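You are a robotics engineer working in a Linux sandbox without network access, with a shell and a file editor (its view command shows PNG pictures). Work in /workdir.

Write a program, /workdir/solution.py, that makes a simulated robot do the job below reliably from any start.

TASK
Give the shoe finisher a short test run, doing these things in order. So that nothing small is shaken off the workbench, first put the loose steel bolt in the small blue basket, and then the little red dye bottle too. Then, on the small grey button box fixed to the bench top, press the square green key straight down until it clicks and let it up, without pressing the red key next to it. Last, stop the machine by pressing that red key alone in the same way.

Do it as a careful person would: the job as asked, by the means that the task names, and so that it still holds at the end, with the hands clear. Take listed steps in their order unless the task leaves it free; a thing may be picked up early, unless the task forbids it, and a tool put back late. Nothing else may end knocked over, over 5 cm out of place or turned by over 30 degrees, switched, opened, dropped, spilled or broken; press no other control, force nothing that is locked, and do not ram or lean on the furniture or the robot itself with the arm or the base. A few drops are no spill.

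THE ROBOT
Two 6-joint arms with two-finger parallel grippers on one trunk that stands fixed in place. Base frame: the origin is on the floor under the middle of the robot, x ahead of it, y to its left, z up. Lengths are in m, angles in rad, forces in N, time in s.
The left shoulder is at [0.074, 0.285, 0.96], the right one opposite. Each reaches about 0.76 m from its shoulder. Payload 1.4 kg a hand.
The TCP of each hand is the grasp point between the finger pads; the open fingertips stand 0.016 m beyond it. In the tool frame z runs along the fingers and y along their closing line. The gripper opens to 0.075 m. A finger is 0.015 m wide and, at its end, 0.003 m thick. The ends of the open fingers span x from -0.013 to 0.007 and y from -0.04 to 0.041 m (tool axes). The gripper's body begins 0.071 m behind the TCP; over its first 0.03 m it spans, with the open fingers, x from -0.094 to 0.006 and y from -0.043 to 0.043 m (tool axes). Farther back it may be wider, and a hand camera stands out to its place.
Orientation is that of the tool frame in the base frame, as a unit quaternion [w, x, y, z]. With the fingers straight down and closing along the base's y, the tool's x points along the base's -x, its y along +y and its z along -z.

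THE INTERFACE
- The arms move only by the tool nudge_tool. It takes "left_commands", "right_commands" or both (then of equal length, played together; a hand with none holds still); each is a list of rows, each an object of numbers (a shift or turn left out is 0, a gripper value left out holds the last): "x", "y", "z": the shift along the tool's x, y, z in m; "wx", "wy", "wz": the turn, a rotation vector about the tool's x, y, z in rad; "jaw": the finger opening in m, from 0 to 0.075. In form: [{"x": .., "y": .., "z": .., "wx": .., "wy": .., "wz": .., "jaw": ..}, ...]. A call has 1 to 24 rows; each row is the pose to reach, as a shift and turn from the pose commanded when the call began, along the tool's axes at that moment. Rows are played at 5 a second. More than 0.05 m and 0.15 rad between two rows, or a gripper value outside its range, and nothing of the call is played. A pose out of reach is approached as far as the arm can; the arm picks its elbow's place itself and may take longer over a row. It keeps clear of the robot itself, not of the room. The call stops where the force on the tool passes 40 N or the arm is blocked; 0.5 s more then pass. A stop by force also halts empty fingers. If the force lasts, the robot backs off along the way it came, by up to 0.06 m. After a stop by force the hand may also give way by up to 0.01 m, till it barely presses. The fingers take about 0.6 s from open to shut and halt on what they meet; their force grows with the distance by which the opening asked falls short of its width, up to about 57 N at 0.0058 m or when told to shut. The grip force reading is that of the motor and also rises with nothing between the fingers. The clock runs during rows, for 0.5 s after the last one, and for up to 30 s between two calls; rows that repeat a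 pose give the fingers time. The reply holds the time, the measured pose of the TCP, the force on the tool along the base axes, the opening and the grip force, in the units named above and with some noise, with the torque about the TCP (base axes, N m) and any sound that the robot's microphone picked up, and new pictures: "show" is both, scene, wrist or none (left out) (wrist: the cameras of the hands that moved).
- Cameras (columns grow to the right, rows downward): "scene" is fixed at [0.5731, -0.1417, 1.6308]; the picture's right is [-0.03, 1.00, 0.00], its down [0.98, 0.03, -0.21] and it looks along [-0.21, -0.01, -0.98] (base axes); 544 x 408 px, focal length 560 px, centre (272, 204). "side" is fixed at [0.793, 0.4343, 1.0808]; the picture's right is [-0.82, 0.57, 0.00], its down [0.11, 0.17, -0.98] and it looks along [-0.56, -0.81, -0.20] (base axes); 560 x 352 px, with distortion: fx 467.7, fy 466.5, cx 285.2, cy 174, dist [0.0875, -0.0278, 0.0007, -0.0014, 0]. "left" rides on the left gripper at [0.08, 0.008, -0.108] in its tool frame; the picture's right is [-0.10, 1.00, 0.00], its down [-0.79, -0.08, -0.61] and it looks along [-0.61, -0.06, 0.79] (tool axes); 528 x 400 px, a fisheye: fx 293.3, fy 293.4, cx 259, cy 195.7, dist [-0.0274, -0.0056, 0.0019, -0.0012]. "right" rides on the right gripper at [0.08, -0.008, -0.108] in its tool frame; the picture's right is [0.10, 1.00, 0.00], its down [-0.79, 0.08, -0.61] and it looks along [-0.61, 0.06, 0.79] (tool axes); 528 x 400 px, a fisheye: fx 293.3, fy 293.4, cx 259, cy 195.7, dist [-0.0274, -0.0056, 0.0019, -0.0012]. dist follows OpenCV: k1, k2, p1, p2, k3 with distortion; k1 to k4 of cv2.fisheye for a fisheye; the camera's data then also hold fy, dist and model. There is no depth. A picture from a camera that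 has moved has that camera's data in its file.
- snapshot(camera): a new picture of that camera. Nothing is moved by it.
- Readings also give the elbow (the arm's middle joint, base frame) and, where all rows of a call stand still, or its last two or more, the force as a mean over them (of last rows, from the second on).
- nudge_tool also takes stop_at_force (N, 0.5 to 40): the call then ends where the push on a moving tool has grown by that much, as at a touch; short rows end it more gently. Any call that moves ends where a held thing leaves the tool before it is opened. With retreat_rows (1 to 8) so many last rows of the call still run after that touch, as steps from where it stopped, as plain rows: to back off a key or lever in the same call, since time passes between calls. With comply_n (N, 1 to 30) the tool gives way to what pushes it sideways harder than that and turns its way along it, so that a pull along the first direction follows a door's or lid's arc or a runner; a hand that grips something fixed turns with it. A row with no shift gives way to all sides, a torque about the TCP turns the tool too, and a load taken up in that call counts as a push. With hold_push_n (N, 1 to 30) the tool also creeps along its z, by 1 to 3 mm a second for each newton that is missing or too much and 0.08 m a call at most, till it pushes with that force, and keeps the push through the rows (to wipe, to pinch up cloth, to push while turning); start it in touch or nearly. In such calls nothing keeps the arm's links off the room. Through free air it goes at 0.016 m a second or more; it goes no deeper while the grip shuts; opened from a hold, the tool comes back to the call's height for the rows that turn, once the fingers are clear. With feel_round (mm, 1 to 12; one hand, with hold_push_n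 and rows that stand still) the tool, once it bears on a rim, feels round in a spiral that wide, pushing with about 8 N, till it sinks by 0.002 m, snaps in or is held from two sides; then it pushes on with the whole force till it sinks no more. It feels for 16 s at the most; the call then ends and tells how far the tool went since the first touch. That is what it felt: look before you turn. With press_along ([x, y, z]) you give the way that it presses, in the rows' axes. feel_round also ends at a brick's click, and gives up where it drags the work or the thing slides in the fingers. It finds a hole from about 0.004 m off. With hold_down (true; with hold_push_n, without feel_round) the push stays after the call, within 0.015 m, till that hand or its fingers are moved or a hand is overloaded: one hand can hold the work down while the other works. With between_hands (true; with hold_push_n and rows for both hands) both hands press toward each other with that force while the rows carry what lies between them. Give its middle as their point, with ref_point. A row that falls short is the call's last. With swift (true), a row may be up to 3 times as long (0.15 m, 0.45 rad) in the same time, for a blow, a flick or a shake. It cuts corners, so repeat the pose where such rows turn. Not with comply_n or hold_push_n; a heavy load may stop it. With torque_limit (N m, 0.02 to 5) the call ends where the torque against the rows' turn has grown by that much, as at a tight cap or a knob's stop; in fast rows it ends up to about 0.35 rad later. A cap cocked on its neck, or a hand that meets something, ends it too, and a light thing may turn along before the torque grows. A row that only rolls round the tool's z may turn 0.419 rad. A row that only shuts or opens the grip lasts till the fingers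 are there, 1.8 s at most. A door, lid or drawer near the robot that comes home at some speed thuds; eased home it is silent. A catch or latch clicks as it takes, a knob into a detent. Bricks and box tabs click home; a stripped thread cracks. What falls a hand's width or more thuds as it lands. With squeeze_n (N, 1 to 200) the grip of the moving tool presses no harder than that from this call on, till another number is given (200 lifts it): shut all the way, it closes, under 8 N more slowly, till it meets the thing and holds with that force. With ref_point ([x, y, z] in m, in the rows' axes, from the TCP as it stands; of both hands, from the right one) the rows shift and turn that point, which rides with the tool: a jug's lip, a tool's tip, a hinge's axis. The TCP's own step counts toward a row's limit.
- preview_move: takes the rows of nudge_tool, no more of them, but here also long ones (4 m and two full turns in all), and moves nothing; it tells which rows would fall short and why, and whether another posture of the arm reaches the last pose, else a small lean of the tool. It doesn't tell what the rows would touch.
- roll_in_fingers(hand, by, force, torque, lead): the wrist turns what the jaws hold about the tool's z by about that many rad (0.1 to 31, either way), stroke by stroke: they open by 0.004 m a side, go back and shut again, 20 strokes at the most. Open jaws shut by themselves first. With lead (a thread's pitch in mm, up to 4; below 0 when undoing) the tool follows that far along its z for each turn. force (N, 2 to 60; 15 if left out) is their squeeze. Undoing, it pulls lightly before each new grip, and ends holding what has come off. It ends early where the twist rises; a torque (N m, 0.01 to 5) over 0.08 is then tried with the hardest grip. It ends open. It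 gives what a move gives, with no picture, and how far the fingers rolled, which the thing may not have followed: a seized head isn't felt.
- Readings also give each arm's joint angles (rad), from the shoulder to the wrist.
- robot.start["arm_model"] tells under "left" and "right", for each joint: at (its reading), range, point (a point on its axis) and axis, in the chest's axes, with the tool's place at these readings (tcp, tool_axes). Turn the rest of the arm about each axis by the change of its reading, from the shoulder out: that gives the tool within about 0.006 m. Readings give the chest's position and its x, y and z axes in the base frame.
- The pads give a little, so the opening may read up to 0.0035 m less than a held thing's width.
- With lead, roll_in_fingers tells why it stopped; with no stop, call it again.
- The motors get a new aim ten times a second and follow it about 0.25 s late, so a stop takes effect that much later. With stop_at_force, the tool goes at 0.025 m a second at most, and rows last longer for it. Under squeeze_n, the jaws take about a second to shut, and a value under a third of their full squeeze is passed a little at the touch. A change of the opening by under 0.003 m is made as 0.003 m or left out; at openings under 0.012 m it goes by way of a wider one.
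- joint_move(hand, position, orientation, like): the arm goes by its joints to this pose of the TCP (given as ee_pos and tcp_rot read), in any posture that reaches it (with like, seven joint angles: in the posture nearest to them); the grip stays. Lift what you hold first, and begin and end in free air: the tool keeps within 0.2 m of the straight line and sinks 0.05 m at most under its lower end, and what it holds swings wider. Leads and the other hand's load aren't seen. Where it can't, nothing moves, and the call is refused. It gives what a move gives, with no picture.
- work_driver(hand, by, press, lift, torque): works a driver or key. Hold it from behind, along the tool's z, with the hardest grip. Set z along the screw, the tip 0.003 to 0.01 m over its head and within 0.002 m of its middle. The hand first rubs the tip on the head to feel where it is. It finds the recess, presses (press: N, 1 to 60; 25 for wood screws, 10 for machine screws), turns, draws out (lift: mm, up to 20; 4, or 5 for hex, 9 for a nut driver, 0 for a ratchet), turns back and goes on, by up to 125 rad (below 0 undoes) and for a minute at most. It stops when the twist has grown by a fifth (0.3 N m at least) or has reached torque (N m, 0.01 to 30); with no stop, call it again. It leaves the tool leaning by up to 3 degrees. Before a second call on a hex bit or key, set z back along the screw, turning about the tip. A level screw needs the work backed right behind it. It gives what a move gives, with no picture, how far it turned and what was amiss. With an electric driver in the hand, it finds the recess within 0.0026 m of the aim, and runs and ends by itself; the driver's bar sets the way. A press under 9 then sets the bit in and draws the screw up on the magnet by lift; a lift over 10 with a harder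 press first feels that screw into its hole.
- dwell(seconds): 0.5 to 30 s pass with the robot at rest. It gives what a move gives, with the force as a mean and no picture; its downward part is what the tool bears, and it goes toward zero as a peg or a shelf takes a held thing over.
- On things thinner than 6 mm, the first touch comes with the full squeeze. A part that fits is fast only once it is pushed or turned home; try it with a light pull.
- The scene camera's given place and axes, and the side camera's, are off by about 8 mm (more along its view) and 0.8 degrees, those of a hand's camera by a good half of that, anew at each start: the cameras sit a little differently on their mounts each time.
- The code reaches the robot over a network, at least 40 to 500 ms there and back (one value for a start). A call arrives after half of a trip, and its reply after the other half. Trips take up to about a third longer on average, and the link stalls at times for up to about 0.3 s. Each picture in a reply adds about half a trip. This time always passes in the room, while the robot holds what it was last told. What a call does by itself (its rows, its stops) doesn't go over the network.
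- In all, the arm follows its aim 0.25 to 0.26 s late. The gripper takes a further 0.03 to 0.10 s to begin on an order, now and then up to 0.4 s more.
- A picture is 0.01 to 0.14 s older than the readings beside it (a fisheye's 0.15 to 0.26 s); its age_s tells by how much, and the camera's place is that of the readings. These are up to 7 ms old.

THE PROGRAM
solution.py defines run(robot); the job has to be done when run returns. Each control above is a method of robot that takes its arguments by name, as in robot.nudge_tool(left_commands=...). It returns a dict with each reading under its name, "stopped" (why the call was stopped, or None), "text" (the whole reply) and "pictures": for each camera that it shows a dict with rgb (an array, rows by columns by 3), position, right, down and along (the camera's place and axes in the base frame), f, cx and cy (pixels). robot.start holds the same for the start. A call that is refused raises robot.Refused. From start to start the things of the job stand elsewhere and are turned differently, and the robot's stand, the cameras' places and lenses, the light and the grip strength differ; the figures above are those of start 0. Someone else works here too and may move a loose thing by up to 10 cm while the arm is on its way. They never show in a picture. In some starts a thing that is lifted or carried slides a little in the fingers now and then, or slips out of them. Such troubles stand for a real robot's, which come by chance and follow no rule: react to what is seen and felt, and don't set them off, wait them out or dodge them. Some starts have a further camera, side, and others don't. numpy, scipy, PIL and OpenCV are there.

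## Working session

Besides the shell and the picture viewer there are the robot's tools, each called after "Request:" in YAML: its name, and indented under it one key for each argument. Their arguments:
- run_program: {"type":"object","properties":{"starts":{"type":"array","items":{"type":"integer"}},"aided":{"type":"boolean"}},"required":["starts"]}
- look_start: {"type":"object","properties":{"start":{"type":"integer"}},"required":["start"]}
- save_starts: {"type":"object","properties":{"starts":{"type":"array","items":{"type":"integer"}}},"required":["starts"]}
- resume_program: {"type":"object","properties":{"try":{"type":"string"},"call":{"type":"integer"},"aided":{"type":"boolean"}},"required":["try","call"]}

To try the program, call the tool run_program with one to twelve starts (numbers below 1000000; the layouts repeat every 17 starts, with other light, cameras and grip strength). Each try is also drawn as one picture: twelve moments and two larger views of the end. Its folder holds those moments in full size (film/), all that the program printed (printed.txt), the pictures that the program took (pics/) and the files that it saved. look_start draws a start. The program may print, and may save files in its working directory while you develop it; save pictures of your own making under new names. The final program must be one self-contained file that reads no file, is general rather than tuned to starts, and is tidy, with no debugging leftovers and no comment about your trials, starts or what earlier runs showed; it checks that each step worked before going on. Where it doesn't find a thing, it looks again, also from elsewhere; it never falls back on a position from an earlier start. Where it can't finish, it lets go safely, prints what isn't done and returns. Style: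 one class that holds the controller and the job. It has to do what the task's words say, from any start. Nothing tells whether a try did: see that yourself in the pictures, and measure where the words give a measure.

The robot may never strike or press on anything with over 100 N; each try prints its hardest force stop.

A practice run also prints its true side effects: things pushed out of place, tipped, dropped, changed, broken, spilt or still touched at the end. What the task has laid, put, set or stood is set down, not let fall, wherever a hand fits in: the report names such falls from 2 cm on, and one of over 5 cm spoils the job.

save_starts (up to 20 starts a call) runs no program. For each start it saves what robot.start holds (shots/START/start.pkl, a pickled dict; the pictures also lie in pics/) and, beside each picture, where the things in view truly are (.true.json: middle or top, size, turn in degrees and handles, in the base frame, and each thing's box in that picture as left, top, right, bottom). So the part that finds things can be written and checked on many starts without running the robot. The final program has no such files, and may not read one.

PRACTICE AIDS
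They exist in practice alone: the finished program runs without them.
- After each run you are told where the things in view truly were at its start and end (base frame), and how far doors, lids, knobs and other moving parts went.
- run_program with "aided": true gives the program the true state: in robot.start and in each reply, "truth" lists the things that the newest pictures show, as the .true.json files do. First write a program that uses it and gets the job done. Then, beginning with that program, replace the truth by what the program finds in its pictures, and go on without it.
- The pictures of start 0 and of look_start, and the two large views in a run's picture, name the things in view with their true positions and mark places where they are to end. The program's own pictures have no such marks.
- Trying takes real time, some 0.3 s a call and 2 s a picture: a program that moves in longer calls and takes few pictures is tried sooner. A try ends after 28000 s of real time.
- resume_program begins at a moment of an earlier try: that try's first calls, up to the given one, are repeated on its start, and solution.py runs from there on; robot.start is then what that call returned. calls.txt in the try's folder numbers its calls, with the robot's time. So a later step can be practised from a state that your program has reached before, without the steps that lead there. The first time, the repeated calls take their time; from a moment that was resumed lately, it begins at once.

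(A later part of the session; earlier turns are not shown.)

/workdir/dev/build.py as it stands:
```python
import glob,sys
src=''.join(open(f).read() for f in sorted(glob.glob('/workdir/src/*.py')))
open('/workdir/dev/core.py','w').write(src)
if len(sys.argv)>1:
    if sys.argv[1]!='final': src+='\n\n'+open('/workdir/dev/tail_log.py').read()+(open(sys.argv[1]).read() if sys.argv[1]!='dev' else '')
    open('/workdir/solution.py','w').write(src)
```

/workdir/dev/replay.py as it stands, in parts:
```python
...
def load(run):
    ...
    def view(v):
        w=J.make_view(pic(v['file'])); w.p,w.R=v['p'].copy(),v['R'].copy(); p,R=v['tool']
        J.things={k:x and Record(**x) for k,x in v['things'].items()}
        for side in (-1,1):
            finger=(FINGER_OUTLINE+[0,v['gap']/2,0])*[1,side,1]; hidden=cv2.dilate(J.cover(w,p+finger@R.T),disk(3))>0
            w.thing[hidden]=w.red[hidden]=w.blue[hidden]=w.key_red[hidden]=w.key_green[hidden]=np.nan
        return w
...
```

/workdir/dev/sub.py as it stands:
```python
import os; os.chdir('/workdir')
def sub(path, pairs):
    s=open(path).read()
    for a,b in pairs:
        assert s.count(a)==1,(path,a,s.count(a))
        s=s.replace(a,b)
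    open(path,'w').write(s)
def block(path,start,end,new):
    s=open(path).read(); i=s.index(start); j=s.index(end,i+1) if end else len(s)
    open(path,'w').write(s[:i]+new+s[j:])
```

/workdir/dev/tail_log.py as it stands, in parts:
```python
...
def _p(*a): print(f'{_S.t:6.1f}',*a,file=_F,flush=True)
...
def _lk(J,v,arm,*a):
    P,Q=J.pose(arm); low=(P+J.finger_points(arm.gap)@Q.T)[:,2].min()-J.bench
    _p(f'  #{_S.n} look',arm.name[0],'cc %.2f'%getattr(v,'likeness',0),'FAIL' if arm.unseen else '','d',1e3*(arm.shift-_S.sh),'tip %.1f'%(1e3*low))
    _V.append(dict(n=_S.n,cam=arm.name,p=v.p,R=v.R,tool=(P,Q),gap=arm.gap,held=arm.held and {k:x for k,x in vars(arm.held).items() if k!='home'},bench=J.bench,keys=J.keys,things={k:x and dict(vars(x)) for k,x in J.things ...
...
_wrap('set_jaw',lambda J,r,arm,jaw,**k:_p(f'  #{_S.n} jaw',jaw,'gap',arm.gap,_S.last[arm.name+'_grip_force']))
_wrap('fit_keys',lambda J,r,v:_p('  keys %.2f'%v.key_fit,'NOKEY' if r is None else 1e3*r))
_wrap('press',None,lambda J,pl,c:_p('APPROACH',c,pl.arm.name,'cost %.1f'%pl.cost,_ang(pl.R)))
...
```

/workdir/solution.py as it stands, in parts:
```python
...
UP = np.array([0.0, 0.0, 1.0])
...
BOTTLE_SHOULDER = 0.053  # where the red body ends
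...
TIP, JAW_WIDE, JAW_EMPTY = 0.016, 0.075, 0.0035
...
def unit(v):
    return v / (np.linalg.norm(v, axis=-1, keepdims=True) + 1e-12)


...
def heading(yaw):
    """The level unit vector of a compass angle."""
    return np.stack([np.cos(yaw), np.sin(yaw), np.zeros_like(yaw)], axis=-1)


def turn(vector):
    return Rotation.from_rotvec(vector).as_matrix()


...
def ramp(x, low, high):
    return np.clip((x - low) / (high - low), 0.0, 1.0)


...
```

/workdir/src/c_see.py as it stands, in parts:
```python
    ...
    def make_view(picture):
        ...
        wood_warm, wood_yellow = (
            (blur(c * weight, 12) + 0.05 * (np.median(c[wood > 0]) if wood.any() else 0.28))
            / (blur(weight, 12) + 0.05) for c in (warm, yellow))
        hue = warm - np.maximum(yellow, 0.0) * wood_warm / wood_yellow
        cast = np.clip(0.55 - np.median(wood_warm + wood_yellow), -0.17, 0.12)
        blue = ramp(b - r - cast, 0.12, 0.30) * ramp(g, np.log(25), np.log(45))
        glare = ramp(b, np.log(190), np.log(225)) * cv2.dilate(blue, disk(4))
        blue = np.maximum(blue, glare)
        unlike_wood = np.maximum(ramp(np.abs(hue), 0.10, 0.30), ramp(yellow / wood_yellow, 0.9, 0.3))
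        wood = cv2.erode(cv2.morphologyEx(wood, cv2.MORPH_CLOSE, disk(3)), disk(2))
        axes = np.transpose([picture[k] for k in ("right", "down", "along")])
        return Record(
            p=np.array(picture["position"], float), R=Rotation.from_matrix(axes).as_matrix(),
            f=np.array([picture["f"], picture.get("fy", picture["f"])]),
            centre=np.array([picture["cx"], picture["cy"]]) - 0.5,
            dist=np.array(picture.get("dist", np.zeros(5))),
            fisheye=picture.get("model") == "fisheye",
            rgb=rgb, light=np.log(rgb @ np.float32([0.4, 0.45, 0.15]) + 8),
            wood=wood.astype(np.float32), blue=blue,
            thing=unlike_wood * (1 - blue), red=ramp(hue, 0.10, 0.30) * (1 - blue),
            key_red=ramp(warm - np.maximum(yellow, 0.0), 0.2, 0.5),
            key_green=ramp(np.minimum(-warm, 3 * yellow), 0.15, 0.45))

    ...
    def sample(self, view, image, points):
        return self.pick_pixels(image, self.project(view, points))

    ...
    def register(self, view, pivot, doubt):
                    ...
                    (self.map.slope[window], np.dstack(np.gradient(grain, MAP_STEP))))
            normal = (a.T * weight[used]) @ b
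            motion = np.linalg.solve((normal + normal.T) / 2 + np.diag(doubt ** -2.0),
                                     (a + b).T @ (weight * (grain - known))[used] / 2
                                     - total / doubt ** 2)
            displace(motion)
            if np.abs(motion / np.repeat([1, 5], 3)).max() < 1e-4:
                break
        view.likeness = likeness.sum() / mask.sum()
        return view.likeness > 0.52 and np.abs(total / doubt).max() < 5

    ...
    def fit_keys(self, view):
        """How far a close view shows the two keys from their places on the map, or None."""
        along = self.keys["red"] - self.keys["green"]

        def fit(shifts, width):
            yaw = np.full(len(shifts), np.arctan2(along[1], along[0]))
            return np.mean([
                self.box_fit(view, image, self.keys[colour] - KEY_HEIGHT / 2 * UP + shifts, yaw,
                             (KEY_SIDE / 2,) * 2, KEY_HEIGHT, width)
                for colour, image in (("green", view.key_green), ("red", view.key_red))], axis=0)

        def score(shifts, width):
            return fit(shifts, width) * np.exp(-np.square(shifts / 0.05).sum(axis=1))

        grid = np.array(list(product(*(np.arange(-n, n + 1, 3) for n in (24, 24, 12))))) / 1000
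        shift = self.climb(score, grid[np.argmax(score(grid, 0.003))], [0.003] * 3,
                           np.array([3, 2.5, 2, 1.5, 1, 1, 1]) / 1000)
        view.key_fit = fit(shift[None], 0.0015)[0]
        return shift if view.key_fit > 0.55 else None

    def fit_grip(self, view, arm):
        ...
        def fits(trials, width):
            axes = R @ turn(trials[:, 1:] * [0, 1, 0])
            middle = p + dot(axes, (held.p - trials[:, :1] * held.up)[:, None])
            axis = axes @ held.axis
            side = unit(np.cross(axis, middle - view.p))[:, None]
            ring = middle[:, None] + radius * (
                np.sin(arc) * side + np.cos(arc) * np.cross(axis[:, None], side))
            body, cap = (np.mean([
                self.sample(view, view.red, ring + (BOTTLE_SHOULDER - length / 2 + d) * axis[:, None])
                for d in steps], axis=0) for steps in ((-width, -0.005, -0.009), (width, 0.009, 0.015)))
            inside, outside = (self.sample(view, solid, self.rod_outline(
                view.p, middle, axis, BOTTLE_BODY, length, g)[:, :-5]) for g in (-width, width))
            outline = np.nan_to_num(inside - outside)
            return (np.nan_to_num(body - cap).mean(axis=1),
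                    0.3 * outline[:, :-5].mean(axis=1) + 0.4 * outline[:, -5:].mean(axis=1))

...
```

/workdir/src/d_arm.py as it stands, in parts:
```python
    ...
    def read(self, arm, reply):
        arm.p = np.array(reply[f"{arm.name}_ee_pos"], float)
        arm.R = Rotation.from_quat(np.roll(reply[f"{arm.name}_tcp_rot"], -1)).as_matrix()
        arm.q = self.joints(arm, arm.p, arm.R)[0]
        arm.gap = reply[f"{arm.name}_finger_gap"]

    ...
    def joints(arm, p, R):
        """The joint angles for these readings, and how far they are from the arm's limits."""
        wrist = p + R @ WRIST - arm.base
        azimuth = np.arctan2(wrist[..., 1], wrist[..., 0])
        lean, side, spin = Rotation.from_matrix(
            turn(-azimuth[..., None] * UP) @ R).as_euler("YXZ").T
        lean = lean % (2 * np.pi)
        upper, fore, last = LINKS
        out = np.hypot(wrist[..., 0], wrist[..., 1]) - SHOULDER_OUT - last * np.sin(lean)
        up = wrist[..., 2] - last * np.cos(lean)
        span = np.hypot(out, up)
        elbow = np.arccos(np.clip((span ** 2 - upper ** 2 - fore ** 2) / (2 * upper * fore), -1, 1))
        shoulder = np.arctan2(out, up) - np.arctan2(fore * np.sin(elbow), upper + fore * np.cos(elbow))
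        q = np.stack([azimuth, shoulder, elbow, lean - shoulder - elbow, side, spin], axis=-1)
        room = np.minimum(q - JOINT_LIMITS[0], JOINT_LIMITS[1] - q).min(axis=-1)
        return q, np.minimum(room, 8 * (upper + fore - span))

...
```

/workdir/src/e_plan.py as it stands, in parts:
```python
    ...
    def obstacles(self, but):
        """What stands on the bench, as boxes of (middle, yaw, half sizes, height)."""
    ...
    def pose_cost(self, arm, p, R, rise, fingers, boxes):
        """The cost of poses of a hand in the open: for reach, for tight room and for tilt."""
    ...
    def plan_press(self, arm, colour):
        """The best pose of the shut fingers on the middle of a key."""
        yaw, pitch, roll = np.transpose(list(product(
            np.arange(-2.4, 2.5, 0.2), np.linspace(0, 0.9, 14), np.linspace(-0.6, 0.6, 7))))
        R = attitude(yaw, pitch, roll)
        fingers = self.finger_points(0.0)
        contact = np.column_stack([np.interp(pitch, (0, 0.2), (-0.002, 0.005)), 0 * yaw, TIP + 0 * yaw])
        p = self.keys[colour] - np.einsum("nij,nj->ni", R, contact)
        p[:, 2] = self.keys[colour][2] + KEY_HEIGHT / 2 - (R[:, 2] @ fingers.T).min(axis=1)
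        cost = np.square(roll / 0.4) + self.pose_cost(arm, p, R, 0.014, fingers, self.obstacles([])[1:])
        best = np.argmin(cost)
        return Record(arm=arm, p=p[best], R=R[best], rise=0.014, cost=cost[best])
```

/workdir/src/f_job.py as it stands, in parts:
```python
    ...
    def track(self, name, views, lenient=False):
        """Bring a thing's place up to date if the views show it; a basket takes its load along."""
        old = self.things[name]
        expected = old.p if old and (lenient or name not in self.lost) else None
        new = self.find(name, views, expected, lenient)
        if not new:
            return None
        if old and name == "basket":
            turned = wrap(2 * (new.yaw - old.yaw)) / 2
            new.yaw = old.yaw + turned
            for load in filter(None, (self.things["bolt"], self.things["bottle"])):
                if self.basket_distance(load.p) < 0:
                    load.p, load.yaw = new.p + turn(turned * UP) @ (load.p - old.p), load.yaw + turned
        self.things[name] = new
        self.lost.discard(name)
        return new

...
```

Request:
run_program:
  starts: [2]
  aided: true

```text
start 2: the program ran to its end; ended at 192 s after 112 calls; force stops 0; side effects: none; picture: runs/023_start2/film.png
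truly, at the start (base frame, m): bolt middle [0.522, 0.212, 0.746], turned -54.0 degrees; small basket middle [0.46, 0.112, 0.777], turned -107.0 degrees; small dye bottle middle [0.47, 0.26, 0.776], turned 90.0 degrees; green bench button middle [0.559, -0.043, 0.793], slid to -0.0 (shut 0.0, open 0.005); red bench button middle [0.559, -0.097, 0.793], slid to -0.0 (shut 0.0, open 0.005); bottle cap middle [0.47, 0.26, 0.808], turned 90.0 degrees; red isolator switch middle [0.595, -0.199, 0.84], turned to 90.0 degrees (shut 0.0, open 90.0); top narrow drawer middle [0.401, -0.095, 0.601], slid to 0.0 (shut 0.0, open 0.27); horsehair shoe brush middle [0.588, 0.578, 0.76], turned -180.0 degrees; scouring sponge middle [0.605, 0.495, 0.756]; polish tin lid middle [0.595, 0.39, 0.756], turned -90.0 degrees
truly, at the end (base frame, m): bolt middle [0.381, 0.164, 0.75], turned -109.0 degrees; small basket middle [0.414, 0.153, 0.777], turned -108.0 degrees; small dye bottle middle [0.444, 0.154, 0.78], turned 60.0 degrees; green bench button middle [0.559, -0.043, 0.793], slid to -0.0 (shut 0.0, open 0.005); red bench button middle [0.559, -0.097, 0.793], slid to -0.0 (shut 0.0, open 0.005); bottle cap middle [0.444, 0.154, 0.812], turned 60.0 degrees; polish tin lid middle [0.595, 0.39, 0.756], turned -90.0 degrees; polish tin middle [0.595, 0.39, 0.749], turned -90.0 degrees
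truly, parts that move: green bench button slides from 0 (shut) to 5 (open) mm: -0 at the start, -0 to 5 on the way, -0 at the end; red bench button slides from 0 (shut) to 5 (open) mm: -0 at the start, -0 to 5 on the way, -0 at the end; red isolator switch turns from 0 (shut) to 90 (open) degrees: 90 at the start, 90 to 90 on the way, 90 at the end; top narrow drawer slides from 0 (shut) to 270 (open) mm: 0 at the start, 0 to 0 on the way, 0 at the end; sole heel turns from 0 (shut) to 50 (open) degrees: 0 at the start, 0 to 0 on the way, 0 at the end; sole waist turns from 0 (shut) to 50 (open) degrees: -0 at the start, -0 to -0 on the way, -0 at the end; sole ball turns from 0 (shut) to 50 (open) degrees: 0 at the start, 0 to 0 on the way, 0 at the end; sole toe turns from 0 (shut) to 50 (open) degrees: -0 at the start, -0 to -0 on the way, -0 at the end
Trying again: the basket has moved.
Trying again: the bottle has slid in the fingers.
```

```bash
cd /workdir && python dev/summ.py 023; grep -n "find_keys\|mount\|INJECT\|grip \|find basket\|keys" runs/023_start2/log.txt | head -40; cat runs/023_start2/printed.txt; ls runs/023_start2
```

```text
023_start2 |59 PICK bolt l0.9 #36FAIL gap6.7 |81 PLACE left l0.8 <place the basket has moved> |86 PLACE left l0.8 |109 PICK bottle l0.0 gap23.0 <pick the bottle has slid in the fingers> |126 PLACE left l0.0 |149 PRESS_KEY green r0.5 !94 click |169 PRESS_KEY red r0.3 !107 click |188 WITHDRAW |191.8 cpu 17
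4:   4.9 find_keys 0.7565999999999999 False
7:   8.5 find_keys 0.7565999999999999 None
10:  10.8 find_keys 0.7565999999999999 None
14:  16.8 find_keys 0.7565999999999999 None
17:  19.2 find_keys 0.7565999999999999 None
21:  24.7 find_keys 0.7565999999999999 None
24:  27.5 find_keys 0.7565999999999999 [579.8 -29.3 803.9 580.3 -83.3 803.9]
28:  34.1 find_keys 0.7565999999999999 None
31:  38.1 find_keys 0.7565999999999999 [575.8 -20.8 809.1 576.1 -74.8 809.1]
34:  45.1 find_keys 0.7565999999999999 [579.5 -20.7 803.9 579.2 -74.7 803.9]
37:  52.0 mount [-2.5  2.2 10. ] bench 0.746
41:  59.0 mount [-3.5 -2.  -0.7] bench 0.746
43:  59.0   find basket 3 0.91 [479.9 125.9] 163  
66:  86.4   find basket 1 0.47 [433.  165.1] 163  off 61.2
72:  89.9   find basket 1 0.60 [431.1 164.8] 161  off 1.9
75:  92.1   find basket 1 0.45 [432.5 166.1] -16  off 1.9
78:  93.8   find basket 1 0.41 [432.4 166.2] -16  off 0.2
89: 109.3   find basket 2 0.98 [431.6 163.9] 162  off 2.4
105: 126.2 INJECT slide
106: 126.2   grip 19.8 mm -2 d
112: 130.4   grip 0.0 mm 0 d
113: 130.4   find basket 1 0.82 [431.6 165.4] 163  off 1.5
116: 132.4   grip 0.3 mm 1 d
117: 132.4   find basket 1 0.78 [432.6 165.6] 164  off 1.0
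128: 148.6   find basket 2 0.96 [431.6 164.6] 163  off 1.4
134: 153.4   keys 0.85 [-0.9 -0.4  0.8]
137: 155.9   keys 0.88 [-0.8 -1.2  0.1]
140: 157.7   keys 0.88 [-0.3 -1.3 -0.3]
151: 170.9   keys 0.71 [ 0.3 -0.4  0. ]
154: 173.5   keys 0.88 [ 0.6 -0.7 -0.6]
157: 175.4   keys 0.99 [ 0.3 -0.5 -0.8]
160: 177.2   keys 0.97 [ 0.7  0.  -1. ]
Trying again: the basket has moved.
Trying again: the bottle has slid in the fingers.
calls.txt
film
film.png
log.txt
pics
printed.txt
solution.py
views.pkl
```

```bash
cd /workdir && python dev/summ.py 00 01 02 | grep -c . ; python dev/summ.py 00 01 02 | grep -i "basket has moved\|basket is not" | cut -c1-330; awk 'length>100{print FILENAME": "FNR": "length}' src/*.py; grep -c "trial" src/*.py
```

```text
58
014_start15 |16 PICK bolt r1.2 gap6.5 |34 PLACE right r1.4 <place the basket has moved> |44 PLACE right r1.2 |76 PICK bottle l0.7 gap24.5 |96 PLACE left l0.5 |120 PRESS_KEY green r0.7 #75FAIL #77FAIL !78 click |139 PRESS_KEY red r0.6 !90 click |157 WITHDRAW |160.6 cpu 17
014_start9 |18 PICK bolt l0.9 hid hid gap6.8 |43 PLACE left l1.5 |74 PICK bottle l0.3 gap24.7 |98 PLACE left l2.3 <place the hand has touched too early> |115 PLACE left l3.1 <place the hand has touched too early> |136 PLACE left l6.1 <place the bottle does not get down into the basket> |160 PLACE left l5.4 <place the hand has to
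018_start2 #5FAIL #7FAIL no-bottle |35 PICK bolt l14.4 #25FAIL #27FAIL #29FAIL gap6.7 |64 PLACE left l4.8 <place the basket has moved> |74 PLACE left l4.2 |98 SEARCH bottle no-bottle no-bottle no-bottle no-bottle no-bottle |117 PICK bottle <pick no hand can get at what looks like the bottle> |117 SEARCH bottle no-bottle no-bottl
023_start2 |59 PICK bolt l0.9 #36FAIL gap6.7 |81 PLACE left l0.8 <place the basket has moved> |86 PLACE left l0.8 |109 PICK bottle l0.0 gap23.0 <pick the bottle has slid in the fingers> |126 PLACE left l0.0 |149 PRESS_KEY green r0.5 !94 click |169 PRESS_KEY red r0.3 !107 click |188 WITHDRAW |191.8 cpu 17
src/c_see.py: 21: 101
src/c_see.py: 273: 101
src/c_see.py: 489: 102
src/c_see.py: 490: 104
src/d_arm.py: 58: 103
src/e_plan.py: 159: 104
src/e_plan.py: 162: 104
src/f_job.py: 63: 102
src/a_head.py:0
src/b_init.py:0
src/c_see.py:31
src/d_arm.py:0
src/e_plan.py:13
src/f_job.py:0
```

```bash
cd /workdir && cp -r src ckpt/src_v2 && python - <<'E'
import sys,re; sys.path.insert(0,'dev')
from sub import *
for f in ('src/c_see.py','src/e_plan.py'):
    s=open(f).read(); s=re.sub(r'\btrials\b','guesses',s); s=re.sub(r'\btrial\b','guess',s); open(f,'w').write(s)
sub('src/c_see.py',[
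('''        view.likeness = likeness.sum() / mask.sum()
        return view.likeness > 0.52 and''','''        return likeness.sum() / mask.sum() > 0.52 and'''),
('''        view.key_fit = fit(shift[None], 0.0015)[0]
        return shift if view.key_fit > 0.55 else None''','''        return shift if fit(shift[None], 0.0015)[0] > 0.55 else None'''),
('''        unlike_wood = np.maximum(ramp(np.abs(hue), 0.10, 0.30), ramp(yellow / wood_yellow, 0.9, 0.3))
''','''        odd = np.maximum(ramp(np.abs(hue), 0.10, 0.30), ramp(yellow / wood_yellow, 0.9, 0.3))
'''),('thing=unlike_wood * (1 - blue)','thing=odd * (1 - blue)'),
('''        axis = np.tile(UP, (len(guesses), 1)) if upright else unit(heading(guesses[:, 2]) + slope * UP)
        return middle, axis
''','''        lying = unit(heading(guesses[:, 2]) + slope * UP)
        return middle, np.tile(UP, (len(guesses), 1)) if upright else lying
'''),
('''            ring = middle[:, None] + radius * (
                np.sin(arc) * side + np.cos(arc) * np.cross(axis[:, None], side))
            body, cap = (np.mean([
                self.sample(view, view.red, ring + (BOTTLE_SHOULDER - length / 2 + d) * axis[:, None])
                for d in steps], axis=0) for steps in ((-width, -0.005, -0.009), (width, 0.009, 0.015)))
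''','''            ring = (middle + (BOTTLE_SHOULDER - length / 2) * axis)[:, None] + radius * (
                np.sin(arc) * side + np.cos(arc) * np.cross(axis[:, None], side))
            body, cap = (
                np.mean([self.sample(view, view.red, ring + d * axis[:, None]) for d in steps], 0)
                for steps in ((-width, -0.005, -0.009), (width, 0.009, 0.015)))
'''),
('that rests at guesses of (x, y, yaw)','that rests at each guess of (x, y, yaw)'),
])
sub('src/d_arm.py',[('''        shoulder = np.arctan2(out, up) - np.arctan2(fore * np.sin(elbow), upper + fore * np.cos(elbow))
''','''        bent = np.arctan2(fore * np.sin(elbow), upper + fore * np.cos(elbow))
        shoulder = np.arctan2(out, up) - bent
''')])
sub('src/e_plan.py',[('''        contact = np.column_stack([np.interp(pitch, (0, 0.2), (-0.002, 0.005)), 0 * yaw, TIP + 0 * yaw])
''','''        contact = np.outer(np.interp(pitch, (0, 0.2), (-0.002, 0.005)), [1, 0, 0]) + [0, 0, TIP]
'''),('''        cost = np.square(roll / 0.4) + self.pose_cost(arm, p, R, 0.014, fingers, self.obstacles([])[1:])
        best = np.argmin(cost)
        return Record(arm=arm, p=p[best], R=R[best], rise=0.014, cost=cost[best])
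''','''        rise, all_but_the_box = 0.014, self.obstacles([])[1:]
        cost = np.square(roll / 0.4) + self.pose_cost(arm, p, R, rise, fingers, all_but_the_box)
        best = np.argmin(cost)
        return Record(arm=arm, p=p[best], R=R[best], rise=rise, cost=cost[best])
''')])
sub('src/f_job.py',[('''                    load.p, load.yaw = new.p + turn(turned * UP) @ (load.p - old.p), load.yaw + turned
''','''                    load.p = new.p + turn(turned * UP) @ (load.p - old.p)
                    load.axis, load.yaw = turn(turned * UP) @ load.axis, load.yaw + turned
''')])
sub('dev/tail_log.py',[("'cc %.2f'%getattr(v,'likeness',0),",""),("_p('  keys %.2f'%v.key_fit,","_p('  keys',")])
E
awk 'length>100{print FILENAME": "FNR": "length": "$0}' src/*.py; python dev/build.py final; python -m pyflakes solution.py 2>&1 | head; for c in $(grep -oE '\b[A-Z][A-Z_]{2,}\b' solution.py | sort -u); do n=$(grep -cw $c solution.py); [ $n -lt 2 ] && echo unused $c; done; for m in $(grep -oP 'def \K\w+' solution.py | sort -u); do n=$(grep -cw $m solution.py); [ $n -lt 2 ] && echo unused def $m; done; wc solution.py
```

```text
python3.13: No module named pyflakes
unused CHAIN_APPROX_NONE
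unused INTER_LINEAR
unused MORPH_ELLIPSE
unused RETR_EXTERNAL
unused TM_CCORR
unused ZXY
unused def __init__
 1317  7830 67589 solution.py
```

```bash
cd /workdir && python dev/build.py dev && python -c "import ast;ast.parse(open('/workdir/solution.py').read())"
```

```text
(no output)
```

Request:
run_program:
  starts: [100]

```text
start 100: the program ran to its end; ended at 152 s after 92 calls; force stops 0; side effects: none; picture: runs/024_start100/film.png
truly, at the start (base frame, m): bolt middle [0.469, -0.061, 0.746], turned -18.0 degrees; small basket middle [0.533, -0.111, 0.777], turned -1.0 degrees; small dye bottle middle [0.485, 0.03, 0.776], turned 90.0 degrees; green bench button middle [0.609, -0.093, 0.793], slid to -0.0 (shut 0.0, open 0.005); red bench button middle [0.609, -0.147, 0.793], slid to -0.0 (shut 0.0, open 0.005); bottle cap middle [0.485, 0.03, 0.808], turned 90.0 degrees; red isolator switch middle [0.645, -0.249, 0.84], turned to 90.0 degrees (shut 0.0, open 90.0)
truly, at the end (base frame, m): bolt middle [0.543, -0.135, 0.75], turned 9.0 degrees; small basket middle [0.527, -0.111, 0.777], turned 4.0 degrees; small dye bottle middle [0.525, -0.088, 0.78], turned 82.0 degrees; green bench button middle [0.609, -0.093, 0.793], slid to -0.0 (shut 0.0, open 0.005); red bench button middle [0.609, -0.147, 0.793], slid to -0.0 (shut 0.0, open 0.005)
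truly, parts that move: green bench button slides from 0 (shut) to 5 (open) mm: -0 at the start, -0 to 5 on the way, -0 at the end; red bench button slides from 0 (shut) to 5 (open) mm: -0 at the start, -0 to 5 on the way, -0 at the end; red isolator switch turns from 0 (shut) to 90 (open) degrees: 90 at the start, 90 to 90 on the way, 90 at the end; top narrow drawer slides from 0 (shut) to 270 (open) mm: 0 at the start, 0 to 0 on the way, 0 at the end; sole heel turns from 0 (shut) to 50 (open) degrees: 0 at the start, 0 to 0 on the way, 0 at the end; sole waist turns from 0 (shut) to 50 (open) degrees: -0 at the start, -0 to -0 on the way, -0 at the end; second narrow drawer slides from 0 (shut) to 270 (open) mm: 0 at the start, 0 to 0 on the way, 0 at the end; small spray bottle trigger turns from 0 (shut) to 20 (open) degrees: -0 at the start, -0 to -0 on the way, -0 at the end
```

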